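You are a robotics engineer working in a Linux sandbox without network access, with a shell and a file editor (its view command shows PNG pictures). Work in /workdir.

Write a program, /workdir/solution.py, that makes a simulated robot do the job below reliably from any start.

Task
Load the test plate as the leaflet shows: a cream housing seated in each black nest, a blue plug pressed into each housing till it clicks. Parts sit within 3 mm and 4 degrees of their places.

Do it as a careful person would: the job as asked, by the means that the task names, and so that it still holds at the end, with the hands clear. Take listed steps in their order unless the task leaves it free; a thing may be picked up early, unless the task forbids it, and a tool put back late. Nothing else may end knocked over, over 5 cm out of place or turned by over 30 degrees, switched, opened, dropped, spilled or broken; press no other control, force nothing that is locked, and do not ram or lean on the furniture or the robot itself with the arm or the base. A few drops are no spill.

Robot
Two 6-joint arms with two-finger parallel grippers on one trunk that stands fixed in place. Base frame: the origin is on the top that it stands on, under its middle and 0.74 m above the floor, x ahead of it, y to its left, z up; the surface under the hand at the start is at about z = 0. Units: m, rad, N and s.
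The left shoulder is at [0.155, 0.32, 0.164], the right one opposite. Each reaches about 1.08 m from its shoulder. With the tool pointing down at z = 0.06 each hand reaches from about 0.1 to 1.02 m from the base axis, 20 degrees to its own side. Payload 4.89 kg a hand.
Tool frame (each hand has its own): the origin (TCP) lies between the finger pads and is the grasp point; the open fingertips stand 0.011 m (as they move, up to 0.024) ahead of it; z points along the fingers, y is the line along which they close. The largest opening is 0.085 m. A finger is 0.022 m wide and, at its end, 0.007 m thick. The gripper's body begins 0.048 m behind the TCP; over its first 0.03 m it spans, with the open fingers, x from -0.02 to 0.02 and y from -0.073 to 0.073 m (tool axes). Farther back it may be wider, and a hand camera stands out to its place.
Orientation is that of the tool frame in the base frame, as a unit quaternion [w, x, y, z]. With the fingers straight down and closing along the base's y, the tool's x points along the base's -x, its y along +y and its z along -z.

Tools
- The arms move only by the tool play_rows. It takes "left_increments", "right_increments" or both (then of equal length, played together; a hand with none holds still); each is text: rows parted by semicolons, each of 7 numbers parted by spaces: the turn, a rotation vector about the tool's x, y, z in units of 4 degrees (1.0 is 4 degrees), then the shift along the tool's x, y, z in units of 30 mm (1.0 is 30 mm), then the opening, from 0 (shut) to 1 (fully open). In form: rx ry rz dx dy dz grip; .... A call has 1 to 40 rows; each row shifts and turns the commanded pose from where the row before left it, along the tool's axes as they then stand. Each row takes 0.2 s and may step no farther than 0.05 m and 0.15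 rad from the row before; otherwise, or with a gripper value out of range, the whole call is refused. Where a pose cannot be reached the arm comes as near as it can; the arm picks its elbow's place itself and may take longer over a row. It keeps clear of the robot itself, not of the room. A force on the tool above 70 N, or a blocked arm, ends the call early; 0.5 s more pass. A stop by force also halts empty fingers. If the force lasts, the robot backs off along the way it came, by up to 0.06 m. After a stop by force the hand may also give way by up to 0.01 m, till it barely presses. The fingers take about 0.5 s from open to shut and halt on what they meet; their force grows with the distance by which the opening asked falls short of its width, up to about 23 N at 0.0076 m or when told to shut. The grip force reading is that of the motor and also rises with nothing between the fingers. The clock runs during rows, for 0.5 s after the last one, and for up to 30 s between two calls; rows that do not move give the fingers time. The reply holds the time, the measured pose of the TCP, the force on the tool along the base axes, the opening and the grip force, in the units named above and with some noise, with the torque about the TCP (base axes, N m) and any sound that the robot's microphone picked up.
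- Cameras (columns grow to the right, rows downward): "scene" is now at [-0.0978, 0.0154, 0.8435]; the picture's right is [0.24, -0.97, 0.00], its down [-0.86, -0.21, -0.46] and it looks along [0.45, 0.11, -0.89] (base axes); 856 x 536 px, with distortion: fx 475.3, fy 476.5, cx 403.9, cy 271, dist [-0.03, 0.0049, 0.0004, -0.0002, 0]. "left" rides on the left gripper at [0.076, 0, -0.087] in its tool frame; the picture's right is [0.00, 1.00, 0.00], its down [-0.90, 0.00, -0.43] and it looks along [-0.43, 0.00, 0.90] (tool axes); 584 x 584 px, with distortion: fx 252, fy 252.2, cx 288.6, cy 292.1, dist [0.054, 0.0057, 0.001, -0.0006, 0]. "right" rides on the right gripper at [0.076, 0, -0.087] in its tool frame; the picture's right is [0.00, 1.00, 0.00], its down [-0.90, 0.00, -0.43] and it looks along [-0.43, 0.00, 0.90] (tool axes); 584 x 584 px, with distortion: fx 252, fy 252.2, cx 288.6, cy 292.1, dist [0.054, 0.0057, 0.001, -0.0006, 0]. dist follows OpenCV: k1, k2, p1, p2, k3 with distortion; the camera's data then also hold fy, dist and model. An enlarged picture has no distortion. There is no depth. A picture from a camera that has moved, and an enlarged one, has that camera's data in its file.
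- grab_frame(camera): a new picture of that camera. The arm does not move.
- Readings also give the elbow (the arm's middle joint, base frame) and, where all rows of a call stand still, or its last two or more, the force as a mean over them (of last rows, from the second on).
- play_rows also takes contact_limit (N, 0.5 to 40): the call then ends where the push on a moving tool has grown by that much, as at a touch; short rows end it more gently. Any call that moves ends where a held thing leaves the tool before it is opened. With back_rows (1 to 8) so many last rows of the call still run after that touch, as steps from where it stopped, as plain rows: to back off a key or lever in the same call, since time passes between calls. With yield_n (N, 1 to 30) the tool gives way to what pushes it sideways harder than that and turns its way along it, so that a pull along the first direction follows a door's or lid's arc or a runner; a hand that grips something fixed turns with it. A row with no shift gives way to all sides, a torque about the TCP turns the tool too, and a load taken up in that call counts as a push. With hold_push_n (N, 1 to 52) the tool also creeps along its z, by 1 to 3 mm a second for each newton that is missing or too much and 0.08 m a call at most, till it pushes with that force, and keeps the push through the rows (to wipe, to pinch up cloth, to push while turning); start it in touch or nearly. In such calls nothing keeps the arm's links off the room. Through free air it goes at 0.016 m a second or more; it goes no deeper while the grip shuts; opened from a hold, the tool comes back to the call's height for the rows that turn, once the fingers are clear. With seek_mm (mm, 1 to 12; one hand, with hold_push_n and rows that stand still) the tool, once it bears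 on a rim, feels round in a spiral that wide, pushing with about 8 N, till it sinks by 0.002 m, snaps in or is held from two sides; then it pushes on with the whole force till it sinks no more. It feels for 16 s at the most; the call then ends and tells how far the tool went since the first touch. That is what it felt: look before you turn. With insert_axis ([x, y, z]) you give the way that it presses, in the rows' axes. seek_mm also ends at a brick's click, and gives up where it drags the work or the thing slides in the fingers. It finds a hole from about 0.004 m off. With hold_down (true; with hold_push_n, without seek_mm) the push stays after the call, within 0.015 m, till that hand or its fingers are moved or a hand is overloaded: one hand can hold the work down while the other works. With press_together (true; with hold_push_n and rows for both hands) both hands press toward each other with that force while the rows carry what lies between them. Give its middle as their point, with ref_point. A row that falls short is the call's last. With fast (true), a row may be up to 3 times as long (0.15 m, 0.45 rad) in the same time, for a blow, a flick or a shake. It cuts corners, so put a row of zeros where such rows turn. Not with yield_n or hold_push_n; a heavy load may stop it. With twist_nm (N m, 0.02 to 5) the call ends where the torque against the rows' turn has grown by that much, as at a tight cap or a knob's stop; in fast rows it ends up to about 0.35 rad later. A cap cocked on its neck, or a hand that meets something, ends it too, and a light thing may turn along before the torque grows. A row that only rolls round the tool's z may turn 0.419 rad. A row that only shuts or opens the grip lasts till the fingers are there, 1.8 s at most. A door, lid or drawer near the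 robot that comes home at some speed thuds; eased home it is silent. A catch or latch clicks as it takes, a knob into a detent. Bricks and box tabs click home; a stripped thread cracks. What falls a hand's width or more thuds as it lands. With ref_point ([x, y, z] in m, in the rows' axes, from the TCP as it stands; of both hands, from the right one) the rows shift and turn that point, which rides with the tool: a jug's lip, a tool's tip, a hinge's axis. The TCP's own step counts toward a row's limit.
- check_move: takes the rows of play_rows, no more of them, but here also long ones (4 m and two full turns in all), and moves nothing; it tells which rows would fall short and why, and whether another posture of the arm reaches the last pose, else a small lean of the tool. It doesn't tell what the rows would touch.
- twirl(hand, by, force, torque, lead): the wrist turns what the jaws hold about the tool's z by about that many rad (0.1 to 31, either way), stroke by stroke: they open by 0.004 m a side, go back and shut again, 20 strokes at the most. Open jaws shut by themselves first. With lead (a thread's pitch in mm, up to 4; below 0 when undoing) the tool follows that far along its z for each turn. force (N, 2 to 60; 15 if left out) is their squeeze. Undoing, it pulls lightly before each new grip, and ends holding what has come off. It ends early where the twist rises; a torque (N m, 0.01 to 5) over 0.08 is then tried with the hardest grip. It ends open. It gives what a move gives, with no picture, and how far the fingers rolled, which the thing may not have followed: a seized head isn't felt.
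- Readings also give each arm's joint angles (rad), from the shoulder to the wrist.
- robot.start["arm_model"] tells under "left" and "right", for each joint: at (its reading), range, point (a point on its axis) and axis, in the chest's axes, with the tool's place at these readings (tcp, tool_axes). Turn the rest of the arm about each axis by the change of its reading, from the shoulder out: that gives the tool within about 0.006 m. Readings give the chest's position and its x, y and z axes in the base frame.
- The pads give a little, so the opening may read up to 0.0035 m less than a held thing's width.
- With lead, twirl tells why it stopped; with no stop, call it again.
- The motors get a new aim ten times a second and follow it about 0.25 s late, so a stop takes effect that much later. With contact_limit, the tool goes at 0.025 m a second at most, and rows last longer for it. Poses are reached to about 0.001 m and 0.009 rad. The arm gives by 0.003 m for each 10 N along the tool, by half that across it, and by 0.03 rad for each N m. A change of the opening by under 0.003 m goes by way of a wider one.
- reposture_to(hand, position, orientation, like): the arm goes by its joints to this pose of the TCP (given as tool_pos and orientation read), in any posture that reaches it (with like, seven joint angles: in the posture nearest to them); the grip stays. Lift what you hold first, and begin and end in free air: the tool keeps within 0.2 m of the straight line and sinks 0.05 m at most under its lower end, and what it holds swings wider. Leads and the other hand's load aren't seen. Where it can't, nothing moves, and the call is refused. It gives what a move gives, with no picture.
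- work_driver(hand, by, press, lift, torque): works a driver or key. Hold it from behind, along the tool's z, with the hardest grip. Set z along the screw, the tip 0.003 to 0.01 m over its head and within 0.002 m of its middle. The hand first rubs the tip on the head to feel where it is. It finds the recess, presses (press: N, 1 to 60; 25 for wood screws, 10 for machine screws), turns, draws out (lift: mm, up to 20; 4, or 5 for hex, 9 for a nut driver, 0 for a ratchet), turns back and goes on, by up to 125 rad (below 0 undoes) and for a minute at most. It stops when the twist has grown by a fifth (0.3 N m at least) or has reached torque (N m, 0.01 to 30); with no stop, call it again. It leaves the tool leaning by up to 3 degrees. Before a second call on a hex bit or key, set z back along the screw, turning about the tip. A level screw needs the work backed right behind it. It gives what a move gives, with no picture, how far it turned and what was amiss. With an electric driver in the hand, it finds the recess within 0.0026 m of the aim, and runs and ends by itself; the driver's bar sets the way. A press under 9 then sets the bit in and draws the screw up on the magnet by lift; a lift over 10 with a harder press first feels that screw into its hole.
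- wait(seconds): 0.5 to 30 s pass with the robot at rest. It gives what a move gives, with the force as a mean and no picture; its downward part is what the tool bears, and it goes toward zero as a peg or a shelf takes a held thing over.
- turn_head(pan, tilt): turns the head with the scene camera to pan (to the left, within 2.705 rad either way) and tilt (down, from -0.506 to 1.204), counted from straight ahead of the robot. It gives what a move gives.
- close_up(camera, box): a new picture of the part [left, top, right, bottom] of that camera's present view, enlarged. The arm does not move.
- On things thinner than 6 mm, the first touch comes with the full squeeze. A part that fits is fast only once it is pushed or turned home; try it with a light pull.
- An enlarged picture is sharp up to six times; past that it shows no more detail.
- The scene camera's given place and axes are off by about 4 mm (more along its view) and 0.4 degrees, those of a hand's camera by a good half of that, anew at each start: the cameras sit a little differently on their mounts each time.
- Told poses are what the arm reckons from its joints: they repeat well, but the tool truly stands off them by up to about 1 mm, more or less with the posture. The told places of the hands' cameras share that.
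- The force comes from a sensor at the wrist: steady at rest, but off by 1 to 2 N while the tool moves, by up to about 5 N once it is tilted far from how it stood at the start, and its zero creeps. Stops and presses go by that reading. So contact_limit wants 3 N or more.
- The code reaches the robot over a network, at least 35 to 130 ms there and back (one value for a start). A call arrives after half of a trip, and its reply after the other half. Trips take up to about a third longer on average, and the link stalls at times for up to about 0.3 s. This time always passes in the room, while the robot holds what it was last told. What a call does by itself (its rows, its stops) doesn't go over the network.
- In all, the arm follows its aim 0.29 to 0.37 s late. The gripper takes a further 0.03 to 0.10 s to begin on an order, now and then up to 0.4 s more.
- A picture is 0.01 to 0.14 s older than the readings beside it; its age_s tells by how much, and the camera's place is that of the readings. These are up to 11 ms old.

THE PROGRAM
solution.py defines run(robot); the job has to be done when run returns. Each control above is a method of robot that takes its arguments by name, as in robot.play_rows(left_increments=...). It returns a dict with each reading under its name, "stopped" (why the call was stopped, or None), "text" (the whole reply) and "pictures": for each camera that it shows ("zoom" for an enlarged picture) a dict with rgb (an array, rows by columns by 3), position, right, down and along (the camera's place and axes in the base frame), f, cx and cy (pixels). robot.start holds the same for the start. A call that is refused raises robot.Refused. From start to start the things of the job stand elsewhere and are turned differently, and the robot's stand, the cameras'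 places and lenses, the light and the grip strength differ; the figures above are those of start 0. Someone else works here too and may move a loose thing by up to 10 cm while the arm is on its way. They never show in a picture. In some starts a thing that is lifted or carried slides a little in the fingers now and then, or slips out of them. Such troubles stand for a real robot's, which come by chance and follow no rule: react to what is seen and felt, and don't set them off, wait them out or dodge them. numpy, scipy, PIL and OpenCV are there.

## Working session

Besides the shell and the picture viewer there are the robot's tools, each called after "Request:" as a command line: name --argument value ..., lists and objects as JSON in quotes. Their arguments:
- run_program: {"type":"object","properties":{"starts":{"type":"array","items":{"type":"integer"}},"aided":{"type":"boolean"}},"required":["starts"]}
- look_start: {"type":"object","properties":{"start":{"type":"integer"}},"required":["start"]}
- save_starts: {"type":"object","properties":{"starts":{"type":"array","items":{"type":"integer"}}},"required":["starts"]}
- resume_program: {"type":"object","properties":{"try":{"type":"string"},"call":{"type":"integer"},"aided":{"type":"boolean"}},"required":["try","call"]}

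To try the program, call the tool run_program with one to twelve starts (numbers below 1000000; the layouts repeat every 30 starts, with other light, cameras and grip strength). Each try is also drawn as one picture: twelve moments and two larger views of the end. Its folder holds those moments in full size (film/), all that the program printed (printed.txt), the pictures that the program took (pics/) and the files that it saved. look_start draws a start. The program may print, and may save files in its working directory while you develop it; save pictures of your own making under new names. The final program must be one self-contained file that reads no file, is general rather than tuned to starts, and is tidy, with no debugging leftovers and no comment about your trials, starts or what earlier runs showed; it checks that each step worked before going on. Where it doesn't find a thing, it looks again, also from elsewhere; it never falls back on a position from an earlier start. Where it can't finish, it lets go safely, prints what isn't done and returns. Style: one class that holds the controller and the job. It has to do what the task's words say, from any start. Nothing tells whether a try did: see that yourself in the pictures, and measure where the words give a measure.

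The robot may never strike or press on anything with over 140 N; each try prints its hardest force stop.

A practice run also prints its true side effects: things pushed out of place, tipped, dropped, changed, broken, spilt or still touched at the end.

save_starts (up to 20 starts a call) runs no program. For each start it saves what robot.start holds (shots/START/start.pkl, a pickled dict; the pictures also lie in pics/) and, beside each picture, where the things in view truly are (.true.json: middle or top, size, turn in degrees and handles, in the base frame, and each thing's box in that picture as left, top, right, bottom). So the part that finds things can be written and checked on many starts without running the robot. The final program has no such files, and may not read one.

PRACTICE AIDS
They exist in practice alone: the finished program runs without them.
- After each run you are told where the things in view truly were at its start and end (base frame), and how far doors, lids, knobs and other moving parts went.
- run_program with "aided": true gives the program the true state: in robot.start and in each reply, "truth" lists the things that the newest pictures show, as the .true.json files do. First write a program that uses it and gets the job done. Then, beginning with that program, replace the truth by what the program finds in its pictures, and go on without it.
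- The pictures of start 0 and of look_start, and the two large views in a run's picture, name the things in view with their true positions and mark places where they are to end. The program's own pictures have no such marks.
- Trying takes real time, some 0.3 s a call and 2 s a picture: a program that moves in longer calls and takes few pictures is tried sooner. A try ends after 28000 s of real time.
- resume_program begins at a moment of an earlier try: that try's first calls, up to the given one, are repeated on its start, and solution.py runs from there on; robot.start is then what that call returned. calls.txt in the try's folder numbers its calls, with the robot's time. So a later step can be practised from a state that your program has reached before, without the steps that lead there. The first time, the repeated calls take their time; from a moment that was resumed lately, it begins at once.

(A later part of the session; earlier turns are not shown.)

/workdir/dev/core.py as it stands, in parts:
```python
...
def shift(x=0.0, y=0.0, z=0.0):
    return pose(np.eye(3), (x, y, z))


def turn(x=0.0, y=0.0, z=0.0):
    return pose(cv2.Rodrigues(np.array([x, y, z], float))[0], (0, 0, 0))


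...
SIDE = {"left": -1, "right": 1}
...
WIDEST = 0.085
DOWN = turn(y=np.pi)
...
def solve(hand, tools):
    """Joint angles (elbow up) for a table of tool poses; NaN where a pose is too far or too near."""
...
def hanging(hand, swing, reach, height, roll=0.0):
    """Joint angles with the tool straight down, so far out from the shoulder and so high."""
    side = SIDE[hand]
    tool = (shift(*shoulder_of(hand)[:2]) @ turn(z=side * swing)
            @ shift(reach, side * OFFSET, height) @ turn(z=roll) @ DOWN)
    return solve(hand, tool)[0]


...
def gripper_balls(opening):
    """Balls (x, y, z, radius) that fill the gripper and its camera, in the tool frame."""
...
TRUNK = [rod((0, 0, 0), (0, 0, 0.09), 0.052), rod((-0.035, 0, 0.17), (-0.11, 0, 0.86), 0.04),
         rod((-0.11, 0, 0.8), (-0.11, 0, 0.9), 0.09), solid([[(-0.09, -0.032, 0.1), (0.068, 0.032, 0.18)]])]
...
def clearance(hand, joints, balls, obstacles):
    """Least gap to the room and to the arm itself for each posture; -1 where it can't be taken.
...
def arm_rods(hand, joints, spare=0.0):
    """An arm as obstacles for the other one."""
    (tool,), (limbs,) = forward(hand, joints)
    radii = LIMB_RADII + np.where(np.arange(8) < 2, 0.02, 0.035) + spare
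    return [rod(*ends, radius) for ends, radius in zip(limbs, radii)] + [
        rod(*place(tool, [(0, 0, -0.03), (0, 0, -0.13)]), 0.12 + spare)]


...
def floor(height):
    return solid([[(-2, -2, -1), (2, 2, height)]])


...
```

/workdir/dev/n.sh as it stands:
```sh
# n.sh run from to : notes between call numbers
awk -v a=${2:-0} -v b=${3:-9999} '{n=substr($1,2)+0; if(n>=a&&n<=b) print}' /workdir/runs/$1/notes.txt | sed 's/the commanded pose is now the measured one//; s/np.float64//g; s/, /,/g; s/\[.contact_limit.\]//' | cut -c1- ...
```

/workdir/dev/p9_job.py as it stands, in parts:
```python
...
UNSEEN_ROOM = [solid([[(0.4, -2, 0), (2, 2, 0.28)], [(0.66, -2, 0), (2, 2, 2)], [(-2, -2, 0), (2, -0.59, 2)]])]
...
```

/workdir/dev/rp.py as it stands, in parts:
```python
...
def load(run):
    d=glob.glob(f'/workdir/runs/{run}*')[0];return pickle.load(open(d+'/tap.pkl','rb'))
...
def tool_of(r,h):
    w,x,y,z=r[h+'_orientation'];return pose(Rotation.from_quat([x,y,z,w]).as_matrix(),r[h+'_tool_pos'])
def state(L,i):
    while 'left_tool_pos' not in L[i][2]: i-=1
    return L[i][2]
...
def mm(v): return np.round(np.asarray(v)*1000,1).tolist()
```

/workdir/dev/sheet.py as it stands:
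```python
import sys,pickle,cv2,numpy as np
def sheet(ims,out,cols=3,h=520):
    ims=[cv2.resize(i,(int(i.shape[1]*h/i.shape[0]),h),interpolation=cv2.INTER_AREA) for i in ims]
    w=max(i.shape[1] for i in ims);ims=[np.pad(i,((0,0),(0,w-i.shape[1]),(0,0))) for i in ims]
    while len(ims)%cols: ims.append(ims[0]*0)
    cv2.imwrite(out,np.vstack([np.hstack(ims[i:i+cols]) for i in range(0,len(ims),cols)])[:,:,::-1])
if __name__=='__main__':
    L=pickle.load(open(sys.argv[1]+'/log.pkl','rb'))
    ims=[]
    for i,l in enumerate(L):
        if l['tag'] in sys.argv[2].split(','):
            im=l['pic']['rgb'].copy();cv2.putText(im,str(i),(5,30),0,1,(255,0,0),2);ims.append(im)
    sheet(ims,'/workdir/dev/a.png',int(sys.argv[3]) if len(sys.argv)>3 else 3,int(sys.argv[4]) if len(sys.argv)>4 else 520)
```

```bash
cd /workdir; sh dev/n.sh 031_start73 0 40 220; echo; sh dev/n.sh 031_start83 0 40 220; cat dev/tap.py
```

```text
# ---- development tap (not part of the final program)
import pickle, time, traceback


class Tap:
    def __init__(s, robot):
        s.r, s.start, s.Refused, s.log, s.truth = robot, robot.start, robot.Refused, [], {}
        s.keep('start', {}, robot.start)

    def keep(s, name, args, reply):
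        r = dict(reply)
        if r.get('pictures'):
            r['pictures'] = {c: {**p, 'rgb': cv2.imencode('.png', p['rgb'], [cv2.IMWRITE_PNG_COMPRESSION, 1])[1]} for c, p in r['pictures'].items()}
        s.log.append((name, args, r))
        if reply.get('truth'): s.truth = reply['truth']

    def __getattr__(s, name):
        def call(**args):
            if time.process_time() > 1500: raise TimeoutError('dev cap')
            reply = getattr(s.r, name)(**args)
            s.keep(name, args, reply)
            return reply
        return call


def mm(v): return np.round(np.asarray(v) * 1000, 1).tolist()


class Dev(PlateLoader):
    notes = []

    def note(s, *a):
        s.notes.append(f"[{len(s.robot.log) - 1} t{s.reading['t']:.0f}] " + ' '.join(map(str, a)))

    def true_of(s, part):
        tr = s.robot.truth
        tr = tr.get('things', []) if isinstance(tr, dict) else tr
        c = place(part.pose, part.kind.model.middle)
        t = [t for t in tr if part.kind.name in t['name']]
        est = f"{part.kind.name}{mm(c)} y{heading(part.pose) / DEGREE:.1f} t{angle_between(part.pose[:3, 2], UP) / DEGREE:.1f}"
        if not t: return est
        t = min(t, key=lambda t: length(c - t['centre']))
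        return est + f" | err{mm(c - t['centre'])} y{t['yaw']} t{t['tilt']}"

    def map_bench(s, views):
        ok = super().map_bench(views)
        s.note('plate', mm(s.plate[:3, 3]), round(heading(s.plate) / DEGREE, 1), ok, 'leaflet', mm(s.fixtures[1].pose[:3, 3]) if len(s.fixtures) > 1 else None)
        s.note('mounts', {h: (mm(CAMERA[:3, 3] - m.eye), float(round(m.agreement, 2))) for h, m in s.mounts.items()})
        return ok

    def find_parts(s, views, *k):
        n = list(s.parts); IDENT.clear()
        super().find_parts(views, *k)
        s.note('identify', IDENT)
        for p in s.parts:
            if not any(p is q for q in n): s.note('found', s.true_of(p))

    def locate(s, *a):
        WORTHS.clear()
        try: return super().locate(*a)
        finally: s.worths.append((WORTHS[:1], sorted(WORTHS[1:])[::-1][:3]))

    def find_again(s, part, view):
        s.worths = []
        try: super().find_again(part, view)
        finally: s.note('again', s.true_of(part), *s.worths)

    def measure_held(s, view, **k):
        AGREE.clear(); before = s.held.pose
        try: super().measure_held(view, **k)
        finally: s.note('held', s.true_of(s.held.part), max(AGREE), 'moved', mm((s.held.pose - before)[:3, 3]), np.round(rotation_of(s.held.pose @ inverse(before)) / DEGREE, 1))

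    def measure_plate(s, view):
        AGREE.clear()
        try: super().measure_plate(view)
        finally: s.note('plate', mm(s.plate[:2, 3]), round(heading(s.plate) / DEGREE, 2), AGREE)

    def is_in_place(s, h, view):
        try: return super().is_in_place(h, view)
        finally: s.note('place', s.true_of(h), AGREE[-1:], round(float(coloured_share(h.kind, h.pose, s.clear_for(view, h))), 2))

    def choose_move(s):
        t = time.process_time(); m = super().choose_move()
        if m is None: s.note('NO MOVE')
        else:
            G = m.part.pose @ m.part.kind.grasps.tool[m.first]
            s.note('MOVE', m.hand, m.part.kind.name, mm(m.part.pose[:2, 3]), '>', m.nest, mm(m.goal[:2, 3]), f"cost {m.cost:.2f} lean {angle_between(G[:3, 2], -UP) / DEGREE:.0f} g{m.first} {time.process_time() - t:.1f}s")
        return m

    drop = None

    def travel(s, hand, goal):
        if s.held and DROPS:
            if s.drop is None:
                s.rng = np.random.default_rng(int(1e4 * abs(sum(s.robot.start['right_tool_pos']))) + DROPS[0])
                s.drop = {k: 0 for k in DROPS[1]}; s.carries = {'housing': 0, 'plug': 0}
                s.plan = [(k, s.rng.integers(1, 4)) for k in DROPS[1]]
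            k = s.held.part.kind.name; s.carries[k] += 1
            if (k, s.carries[k]) in s.plan: s.dropping = True
        return super().travel(hand, goal)

    dropping = False

    def play(s, hand, poses, **g):
        if s.dropping:
            s.dropping = False
            k = max(1, int(s.rng.uniform(0.1, 0.97) * len(poses)))
            P = np.array([s.tool(hand), *poses[:k + 2], *[poses[:k + 2][-1]] * 5])[:41]
            st = inverse(P[:-1]) @ P[1:]
            grip = [0] * min(k, 33) + [min(1, s.opening(hand) / WIDEST + 0.3)] * 4 + [0] * 40
            rows = np.c_[rotation_of(st) / (4 * DEGREE), st[:, :3, 3] / 0.03, grip[:len(st)]]
            s.reading = s.robot.play_rows(**{hand + '_increments': '; '.join(' '.join(f'{v:.5f}' for v in r) for r in rows)})
            s.note('INJECTED DROP', mm(poses[k - 1][:3, 3]))
            poses = [s.tool(hand)] * 3
        try:
            return super().play(hand, poses, **g)
        except RuntimeError as e:
            s.note('PLAY', e, mm(s.tool(hand)[:3, 3]), s.reading[hand + '_ft_force']); raise
        finally:
            heard = [l for l in s.reading['text'].split('\n') if 'heard' in l or 'leant' in l]
            if len(poses) and (heard or (g and s.reading['stopped'])):
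                s.note('  stop' if s.reading['stopped'] else '  ran', 'left', mm((s.tool(hand) - poses[-1])[:3, 3]), s.reading[hand + '_ft_force'], heard, list(g))

    def set_grip(s, hand, opening):
        super().set_grip(hand, opening)
        if opening == 0: s.note('  grip', s.opening(hand))

    def recover(s, *a):
        s.note('RECOVER', traceback.format_exc().strip().split('\n')[-1])
        return super().recover(*a)


DROPS = None
WORTHS, AGREE, IDENT = [], [], []
_refit, _fit, _identify = refit, fit, identify


def refit(*a):
    r = _refit(*a); WORTHS.append(round(float(r[1]), 2)); return r


def identify(*a):
    r = _identify(*a); IDENT.append(round(float(r[1]), 2)); return r


def fit(*a, **k):
    r = _fit(*a, **k); AGREE.append(round(float(r[1]), 2)); return r


PLATE_AT = (0.355, 0.064)


def run(robot):
    if robot.start['t'] > 1:
        globals()['find_plate'] = lambda views: (shift(*PLATE_AT), 0.9)
    tap = Tap(robot)
    job = Dev(tap)
    try:
        job.work()
    except Exception:
        job.note(traceback.format_exc()); print(traceback.format_exc()[-300:])
    finally:
        open('notes.txt', 'w').write('\n'.join(job.notes) + '\n')
        pickle.dump(tap.log, open('tap.pkl', 'wb'))
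```

```bash
cd /workdir; wc -l runs/031_start81/notes.txt; cat runs/031_start81/printed.txt | head -20; sh dev/n.sh 031_start81 0 999 200 | tail -90
```

```text
31 runs/031_start81/notes.txt
setback: the housing has slipped out
setback: the housing has slipped out
setback: no free way for the right arm
setback: no free way for the right arm
setback: no free way for the right arm
setback: no free way for the right arm
setback: no free way for the right arm
setback: no free way for the right arm
setback: no free way for the right arm
setback: no free way for the right arm
setback: no free way for the right arm
setback: no free way for the right arm
setback: no free way for the right arm
setback: no free way for the right arm
setback: no free way for the right arm
setback: no free way for the right arm
setback: no free way for the right arm
setback: no free way for the right arm
setback: no free way for the right arm
setback: no free way for the right arm
[18 t44] plate [355.3,116.0,0.0] -0.1 True leaflet [536.4,143.3,0.2]
[18 t44] mounts {'left': ([2.3,-1.9,-5.8],0.84),'right': ([-0.7,-1.5,-0.9],0.8)}
[18 t44] identify [0.41,0.42,0.33,0.61,0.46,0.49]
[18 t44] found housing[477.5,208.5,53.2] y76.8 t2.5 | err[0.5,1.5,1.2] y76.0 t0
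[18 t44] found housing[429.9,404.9,58.8] y-87.6 t0.7 | err[0.9,0.9,-1.2] y-88.0 t0
[18 t44] found housing[332.5,400.1,56.4] y-86.7 t2.2 | err[0.5,-0.9,-3.6] y-88.0 t0
[18 t44] found plug[480.8,-13.1,14.3] y-0.0 t1.1 | err[-0.2,1.9,1.3] y-42.0 t0
[18 t44] found plug[231.8,-185.8,18.1] y0.3 t4.2 | err[0.8,2.2,1.1] y101.0 t1
[18 t44] found plug[103.3,16.7,16.9] y-0.1 t2.6 | err[1.3,1.7,3.9] y156.0 t0
[21 t62] plate [355.3,115.2,0.0] -0.0 True leaflet [536.2,144.9,0.4]
[21 t62] mounts {'left': ([2.3,-1.9,-5.8],0.84),'right': ([-0.7,-1.5,-0.9],0.8)}
[21 t62] MOVE right housing [479.7,207.8] > 0 [335.9,225.2] cost 1.64 lean 3 g155 14.4s
[25 t83] again housing[476.6,207.7,53.4] y76.3 t1.4 | err[-0.4,0.7,1.4] y76.0 t0 ([0.47],[])
[28 t93]   grip 0.032
[29 t95] PLAY the housing has slipped out [493.4,270.7,151.3] [0.3,-0.5,0.0]
[29 t95] RECOVER RuntimeError: the housing has slipped out
[38 t107] identify [0.42]
[38 t107] found housing[480.1,233.4,53.2] y76.0 t1.7 | err[0.1,0.4,1.2] y76.0 t0
[38 t107] MOVE right housing [479.9,234.9] > 0 [335.9,225.2] cost 1.44 lean 2 g147 14.4s
[42 t129] again housing[479.7,232.9,52.8] y76.2 t0.9 | err[-0.3,-0.1,0.8] y76.0 t0 ([0.52],[])
[45 t139]   grip 0.0491
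[49 t150] held housing[323.7,225.1,136.2] y-179.9 t2.3 | err[1.7,0.1,-0.8] y-180.0 t1 0.71 moved [4.1,-0.4,1.9] [ 0.3  2.4 -0.2]
[49 t150] plate [355.5,116.1] 0.03 [0.77]
[52 t160]   stop left [-0.3,-0.7,2.8] [0.3,0.2,0.5] [] 
[56 t165] plate [355.3,116.2] -0.1 [0.75]
[56 t165] place housing[334.1,225.8,83.2] y179.7 t0.0 | err[0.1,0.8,0.2] y180.0 t0 [0.5] 0.98
[56 t165] MOVE right housing [332.8,398.1] > 1 [335.8,116.2] cost 0.39 lean 2 g4 7.8s
[60 t179] again housing[331.6,400.1,60.9] y-88.0 t1.1 | err[-0.4,-0.9,0.9] y-88.0 t0 ([0.51],[])
[63 t188]   grip 0.0489
[64 t191] PLAY the housing has slipped out [332.3,379.0,117.9] [0.4,1.0,0.7]
[64 t191] RECOVER RuntimeError: the housing has slipped out
```

```bash
cd /workdir; cat runs/031_start73/calls.txt | cut -c1-200; cat runs/031_start73/printed.txt; cat runs/031_start83/calls.txt | cut -c1-160 | tail -8;  tail -12 runs/031_start81/calls.txt | cut -c1-200
cat > dev/u1.py <<'E'
from rp import *
for run in ('031_start73','031_start83','031_start81'):
    L=load(run); st=state(L,len(L)-1)
    print(run,len(L))
    for i in range(len(L)):
        if L[i][0] in('play_rows','start') and (i<20 and run!='031_start81' or i>58):
            r=L[i][2]
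            print(i,[ (h,mm(r[h+'_tool_pos']),np.round(solve(h,tool_of(r,h))[0],2).tolist()) for h in SIDE])
E
cd dev; python u1.py
```

```text
1 1.8 s play_rows
2 3.5 s play_rows
3 6.5 s play_rows
4 11.8 s play_rows
5 12.9 s wait
6 13.0 s grab_frame
7 22.4 s play_rows
8 23.5 s wait
9 23.6 s grab_frame
10 24.8 s wait
11 24.9 s grab_frame
12 28.8 s play_rows
13 34.1 s play_rows
14 35.2 s wait
15 35.3 s grab_frame
16 40.8 s play_rows
can't go on: no free way for the right arm
not done: no housing in nest 1
not done: no housing in nest 2
not done: no housing in nest 3
not done: no plug in nest 1
not done: no plug in nest 2
not done: no plug in nest 3
9 23.4 s grab_frame
10 25.8 s wait
11 25.8 s grab_frame
12 29.8 s play_rows
13 35.0 s play_rows
14 36.1 s wait
15 36.2 s grab_frame
16 41.9 s play_rows
55 164.6 s wait
56 164.8 s grab_frame
57 174.2 s play_rows
58 177.8 s play_rows
59 178.9 s wait
60 179.0 s grab_frame
61 181.7 s play_rows
62 186.6 s play_rows
63 188.1 s play_rows
64 190.9 s play_rows
65 192.3 s play_rows
66 195.0 s play_rows
031_start73 17
0 [('left', [634.9, 135.3, 271.9], [0.25, 0.33, 1.37, 1.7, 1.57, 0.25]), ('right', [653.7, -282.9, 272.1], [0.01, 0.26, 1.47, 1.73, 1.57, 0.01])]
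1 [('left', [634.6, 135.3, 399.9], [0.25, 0.34, 1.03, 1.37, 1.57, 0.25]), ('right', [653.7, -282.8, 272.1], [0.01, 0.26, 1.47, 1.73, 1.57, 0.01])]
2 [('left', [634.6, 135.3, 399.9], [0.25, 0.34, 1.03, 1.37, 1.57, 0.25]), ('right', [653.2, -282.6, 399.7], [0.01, 0.26, 1.14, 1.4, 1.57, 0.01])]
3 [('left', [634.5, 135.2, 399.9], [0.25, 0.34, 1.03, 1.37, 1.57, 0.25]), ('right', [360.1, -286.6, 620.2], [-0.0, -0.18, 0.95, 0.78, 1.57, -0.0])]
4 [('left', [414.8, 190.7, 420.0], [0.25, -0.2, 1.56, 1.36, 1.57, 2.9]), ('right', [360.4, -286.5, 620.1], [-0.0, -0.18, 0.95, 0.78, 1.57, 0.0])]
7 [('left', [288.7, 224.5, 619.8], [0.24, -0.24, 1.0, 0.76, 1.57, -1.57]), ('right', [360.4, -286.5, 620.1], [-0.0, -0.18, 0.95, 0.78, 1.57, 0.0])]
12 [('left', [288.4, 223.4, 620.6], [0.25, -0.23, 0.99, 0.76, 1.57, -0.01]), ('right', [360.4, -286.5, 620.1], [-0.0, -0.18, 0.95, 0.78, 1.57, 0.0])]
13 [('left', [288.4, 223.4, 620.5], [0.25, -0.24, 0.99, 0.76, 1.57, -0.01]), ('right', [399.5, 0.6, 420.3], [0.64, 0.09, 1.29, 1.38, 1.57, -1.96])]
16 [('left', [288.4, 223.3, 620.5], [0.25, -0.23, 0.99, 0.76, 1.57, -0.01]), ('right', [196.3, -151.3, 620.1], [0.64, -0.24, 0.99, 0.76, 1.57, -0.0])]
031_start83 17
0 [('left', [299.1, 247.9, 386.6], [0.15, -0.54, 1.85, 1.32, 1.57, 0.15]), ('right', [653.5, -282.1, 272.2], [0.01, 0.25, 1.47, 1.73, 1.57, 0.01])]
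1 [('left', [299.0, 247.9, 400.5], [0.15, -0.53, 1.81, 1.28, 1.57, 0.15]), ('right', [653.5, -282.1, 272.1], [0.01, 0.25, 1.47, 1.73, 1.57, 0.01])]
2 [('left', [299.1, 247.9, 400.4], [0.15, -0.53, 1.81, 1.28, 1.57, 0.15]), ('right', [653.2, -282.2, 400.7], [0.01, 0.26, 1.14, 1.4, 1.57, 0.01])]
3 [('left', [299.0, 247.9, 400.4], [0.15, -0.53, 1.81, 1.28, 1.57, 0.15]), ('right', [360.4, -286.0, 620.0], [0.0, -0.18, 0.95, 0.78, 1.57, -0.0])]
4 [('left', [435.3, 227.6, 419.5], [0.15, -0.2, 1.56, 1.36, 1.57, 2.9]), ('right', [360.7, -286.0, 619.9], [0.0, -0.18, 0.95, 0.78, 1.57, -0.0])]
7 [('left', [306.6, 247.6, 620.1], [0.14, -0.24, 0.99, 0.76, 1.57, -1.58]), ('right', [360.7, -286.0, 619.9], [0.0, -0.18, 0.95, 0.78, 1.57, -0.0])]
12 [('left', [306.7, 245.8, 619.7], [0.16, -0.24, 1.0, 0.76, 1.57, 0.01]), ('right', [360.7, -286.0, 619.9], [0.0, -0.18, 0.95, 0.78, 1.57, -0.0])]
13 [('left', [306.7, 245.9, 619.7], [0.16, -0.24, 1.0, 0.76, 1.57, 0.01]), ('right', [399.5, 0.4, 420.1], [0.64, 0.09, 1.28, 1.37, 1.57, -1.96])]
16 [('left', [306.7, 245.9, 619.7], [0.16, -0.24, 1.0, 0.76, 1.57, 0.01]), ('right', [195.8, -152.4, 618.9], [0.63, -0.24, 1.0, 0.76, 1.57, -0.01])]
031_start81 67
61 [('left', [361.0, 416.0, 619.6], [-0.45, -0.24, 1.0, 0.76, 1.57, 0.0]), ('right', [334.0, 393.3, 164.2], [1.08, 0.98, 0.57, 1.56, 1.55, -0.53])]
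62 [('left', [361.0, 416.1, 619.6], [-0.45, -0.24, 1.0, 0.76, 1.57, 0.0]), ('right', [332.4, 393.5, 63.3], [1.08, 1.02, 0.76, 1.78, 1.55, -0.52])]
63 [('left', [361.0, 416.1, 619.6], [-0.45, -0.24, 1.0, 0.76, 1.57, 0.0]), ('right', [331.9, 393.7, 63.9], [1.09, 1.02, 0.75, 1.78, 1.56, -0.52])]
64 [('left', [361.0, 416.1, 619.6], [-0.45, -0.24, 1.0, 0.76, 1.57, 0.0]), ('right', [332.3, 379.0, 117.9], [1.07, 0.94, 0.77, 1.71, 1.54, -0.53])]
65 [('left', [361.0, 416.1, 619.6], [-0.45, -0.24, 1.0, 0.76, 1.57, 0.0]), ('right', [332.2, 379.1, 117.9], [1.08, 0.95, 0.75, 1.7, 1.55, -0.52])]
66 [('left', [361.0, 416.1, 619.6], [-0.45, -0.24, 1.0, 0.76, 1.57, 0.0]), ('right', [334.8, 378.0, 240.1], [1.07, 0.96, 0.42, 1.38, 1.55, -0.53])]
```

```bash
cd /workdir/dev; cat > u2.py <<'E'
from rp import *
def parts_gap(hand,q,balls,obs,names):
    out={}
    for n,o in zip(names,obs):
        g=clearance(hand,q,balls,[o])[0]
        if g<0.025: out[n]=round(g*1000,1)
    return out
for run in ('031_start73','031_start83'):
    L=load(run); st=L[13][2]
    ql=solve('left',tool_of(st,'left'))[0]; qr=solve('right',tool_of(st,'right'))[0]
    obs=TRUNK+UNSEEN_ROOM+[floor(0.025)]+arm_rods('left',ql); names=['T']*0+[f'T{i}' for i in range(4)]+['un','floor']+[f'arm{i}' for i in range(9)]
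    goal=solve('right',shift(0.27,0.1,0.33)@DOWN)[0]
    print(np.round(goal,2),parts_gap('right',goal,gripper_balls(WIDEST),obs,names),parts_gap('right',qr,gripper_balls(WIDEST),obs,names))
L=load('031_start81'); st=L[66][2]
ql=solve('left',tool_of(st,'left'))[0]; qr=solve('right',tool_of(st,'right'))[0]
obs=TRUNK+[floor(0.025)]+arm_rods('left',ql); names=[f'T{i}' for i in range(4)]+['floor']+[f'arm{i}' for i in range(9)]
for i in (61,62,64,66):
    qr=solve('right',tool_of(L[i][2],'right'))[0]
    print(i,np.round(qr,2),parts_gap('right',qr,gripper_balls(L[i][2]['right_opening']),obs,names))
print(L[66][2]['text'])
E
python u2.py
```

```text
[0.95 0.12 1.48 1.61 1.57 0.95] {'arm8': np.float64(-76.4)} {}
[0.95 0.12 1.48 1.61 1.57 0.95] {'arm8': np.float64(-29.9)} {}
61 [ 1.08  0.98  0.57  1.56  1.55 -0.53] {}
62 [ 1.08  1.02  0.76  1.78  1.55 -0.52] {'floor': np.float64(23.6)}
64 [ 1.07  0.94  0.77  1.71  1.54 -0.53] {}
66 [ 1.07  0.96  0.42  1.38  1.55 -0.53] {'arm8': np.float64(-43.3)}
t: 195.0
left_tool_pos: [0.361, 0.4161, 0.6196]
left_orientation: [0.001, -0.222, 0.975, 0.001]
left_ft_force: [-0.2, 0.2, 0.2]
left_wrist_torque: [-0.04, -0.05, 0.0]
left_opening: 0.0853
left_gripper_force: 0.2
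left_joint angles: [-0.447, -0.239, 0.0, 0.998, 0.761, 1.573, -0.002]
left_elbow: [-0.028, 0.37, 0.5769]
right_tool_pos: [0.3348, 0.378, 0.2401]
right_orientation: [0.004, 0.717, -0.697, -0.01]
right_ft_force: [-0.1, -0.1, -0.1]
right_wrist_torque: [0.02, -0.01, 0.0]
right_opening: 0.0577
right_gripper_force: 0.1
right_joint angles: [1.073, 0.962, 0.0, 0.415, 1.374, 1.55, -0.527]
right_elbow: [0.2202, -0.11, 0.4071]
right joints allow a turn about the tool's z of: [3.491, -2.443]
chest position: [0.0001, 0.0, 0.1639]
chest axes: [[1.0, 0.0, 0.0], [0.0, 1.0, 0.0], [0.0, 0.0, 1.0]]
head pan, tilt: [0.536, 1.164]
```

```bash
cd /workdir/dev; ls ../shots | tr '\n' ' '; cat > u3.py <<'E'
from rp import *
for s in sorted(map(int,__import__('os').listdir('/workdir/shots'))):
    try: st=pickle.load(open(f'/workdir/shots/{s}/start.pkl','rb'))
    except Exception as e: continue
    q={h:solve(h,tool_of(st,h))[0] for h in SIDE}
    ql=hanging('left',q['left'][0],0.27,0.62)
    obs=TRUNK+UNSEEN_ROOM+[floor(0.025)]+arm_rods('left',ql)
    g=[clearance('right',solve('right',T@DOWN)[0],gripper_balls(WIDEST),obs)[0] for T in (shift(0.4, 0, 0.42) @ turn(z=2.6),shift(0.27,0.1,0.33),shift(0.27,0.05,0.33),shift(0.27,0,0.33),shift(0.27,0.1,0.25))]
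    print(s,mm(st['left_tool_pos']),round(q['left'][0],2),mm(st['right_tool_pos']),round(q['right'][0],2),mm(g))
E
python u3.py
```

```text
0 1 10 11 12 13 14 15 16 17 18 19 2 20 21 22 23 24 25 26 27 28 29 3 4 5 6 7 8 9 0 [405.6, 561.2, 328.2] -0.75 [383.1, 64.8, 389.6] 0.75 [30.0, 30.0, 30.0, 30.0, 30.0]
1 [508.7, 513.1, 311.0] -0.5 [385.2, 49.1, 398.3] 0.73 [30.0, 30.0, 30.0, 30.0, 30.0]
2 [207.4, 919.2, 390.7] -1.54 [385.4, 51.8, 368.7] 0.73 [30.0, 30.0, 30.0, 30.0, 30.0]
3 [269.8, 278.5, 345.0] 0.04 [384.9, 52.6, 393.4] 0.73 [30.0, 30.0, 30.0, 30.0, 30.0]
4 [350.4, 894.1, 324.2] -1.26 [383.7, 59.5, 314.4] 0.74 [30.0, 30.0, 30.0, 30.0, 30.0]
5 [207.3, 919.8, 315.3] -1.54 [465.8, 90.3, 335.0] 0.69 [30.0, 30.0, 30.0, 30.0, 30.0]
6 [207.4, 917.2, 404.0] -1.54 [387.7, 23.1, 383.0] 0.69 [30.0, 30.0, 30.0, 30.0, 30.0]
7 [512.9, 282.2, 311.2] 0.01 [561.3, 9.4, 311.4] 0.5 [30.0, 30.0, 30.0, 30.0, 30.0]
8 [225.9, 315.8, 404.1] -0.19 [559.7, 36.3, 304.0] 0.54 [30.0, 30.0, 30.0, 30.0, 30.0]
9 [653.3, 281.8, 272.1] 0.01 [653.6, -282.0, 271.9] 0.01 [30.0, 30.0, 30.0, 30.0, 30.0]
10 [653.6, 281.7, 272.2] 0.01 [386.9, 31.9, 360.2] 0.7 [30.0, 30.0, 30.0, 30.0, 30.0]
11 [206.8, 923.7, 344.7] -1.55 [385.6, 45.1, 404.7] 0.72 [30.0, 30.0, 30.0, 30.0, 30.0]
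12 [437.0, 486.0, 351.7] -0.53 [388.3, 13.5, 354.0] 0.67 [30.0, 30.0, 30.0, 30.0, 30.0]
13 [293.7, 254.2, 381.4] 0.13 [653.5, -281.6, 272.7] 0.01 [30.0, -17.4, 30.0, 30.0, 30.0]
14 [149.4, 792.6, 347.8] -1.69 [387.1, 31.9, 323.2] 0.7 [30.0, 30.0, 30.0, 30.0, 30.0]
15 [410.1, 571.1, 320.9] -0.77 [386.1, 43.7, 360.2] 0.72 [30.0, 30.0, 30.0, 30.0, 30.0]
16 [653.4, 281.8, 272.7] 0.01 [513.1, -282.1, 271.9] 0.01 [30.0, 30.0, 30.0, 30.0, 30.0]
17 [206.5, 925.5, 322.9] -1.55 [561.3, 9.7, 332.4] 0.5 [30.0, 30.0, 30.0, 30.0, 30.0]
18 [402.6, 496.2, 352.8] -0.61 [466.7, 86.9, 355.9] 0.69 [30.0, 30.0, 30.0, 30.0, 30.0]
19 [356.3, 509.5, 394.2] -0.74 [385.3, 49.4, 363.5] 0.73 [30.0, 30.0, 30.0, 30.0, 30.0]
20 [517.4, 603.0, 364.9] -0.66 [561.1, -13.8, 309.0] 0.47 [30.0, 30.0, 30.0, 30.0, 30.0]
21 [549.6, 429.4, 321.4] -0.3 [557.9, -62.1, 351.4] 0.4 [30.0, 30.0, 30.0, 30.0, 30.0]
22 [350.9, 895.4, 340.8] -1.26 [386.4, 38.6, 376.3] 0.71 [30.0, 30.0, 30.0, 30.0, 30.0]
23 [296.9, 250.4, 343.8] 0.14 [654.2, -282.5, 272.1] 0.01 [30.0, -23.8, 30.0, 30.0, 30.0]
24 [429.2, 594.2, 332.4] -0.78 [387.6, 15.0, 381.4] 0.68 [30.0, 30.0, 30.0, 30.0, 30.0]
25 [206.8, 922.4, 381.7] -1.55 [384.7, 55.4, 304.7] 0.74 [30.0, 30.0, 30.0, 30.0, 30.0]
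26 [434.6, 451.6, 378.5] -0.45 [473.9, 23.5, 390.7] 0.6 [30.0, 30.0, 30.0, 30.0, 30.0]
27 [244.0, 301.8, 400.0] -0.09 [387.0, 33.1, 360.5] 0.7 [30.0, 30.0, 30.0, 30.0, 30.0]
28 [208.0, 914.7, 324.5] -1.54 [473.9, 26.2, 391.6] 0.6 [30.0, 30.0, 30.0, 30.0, 30.0]
29 [206.2, 924.2, 326.0] -1.55 [385.5, 44.6, 329.8] 0.72 [30.0, 30.0, 30.0, 30.0, 30.0]
```

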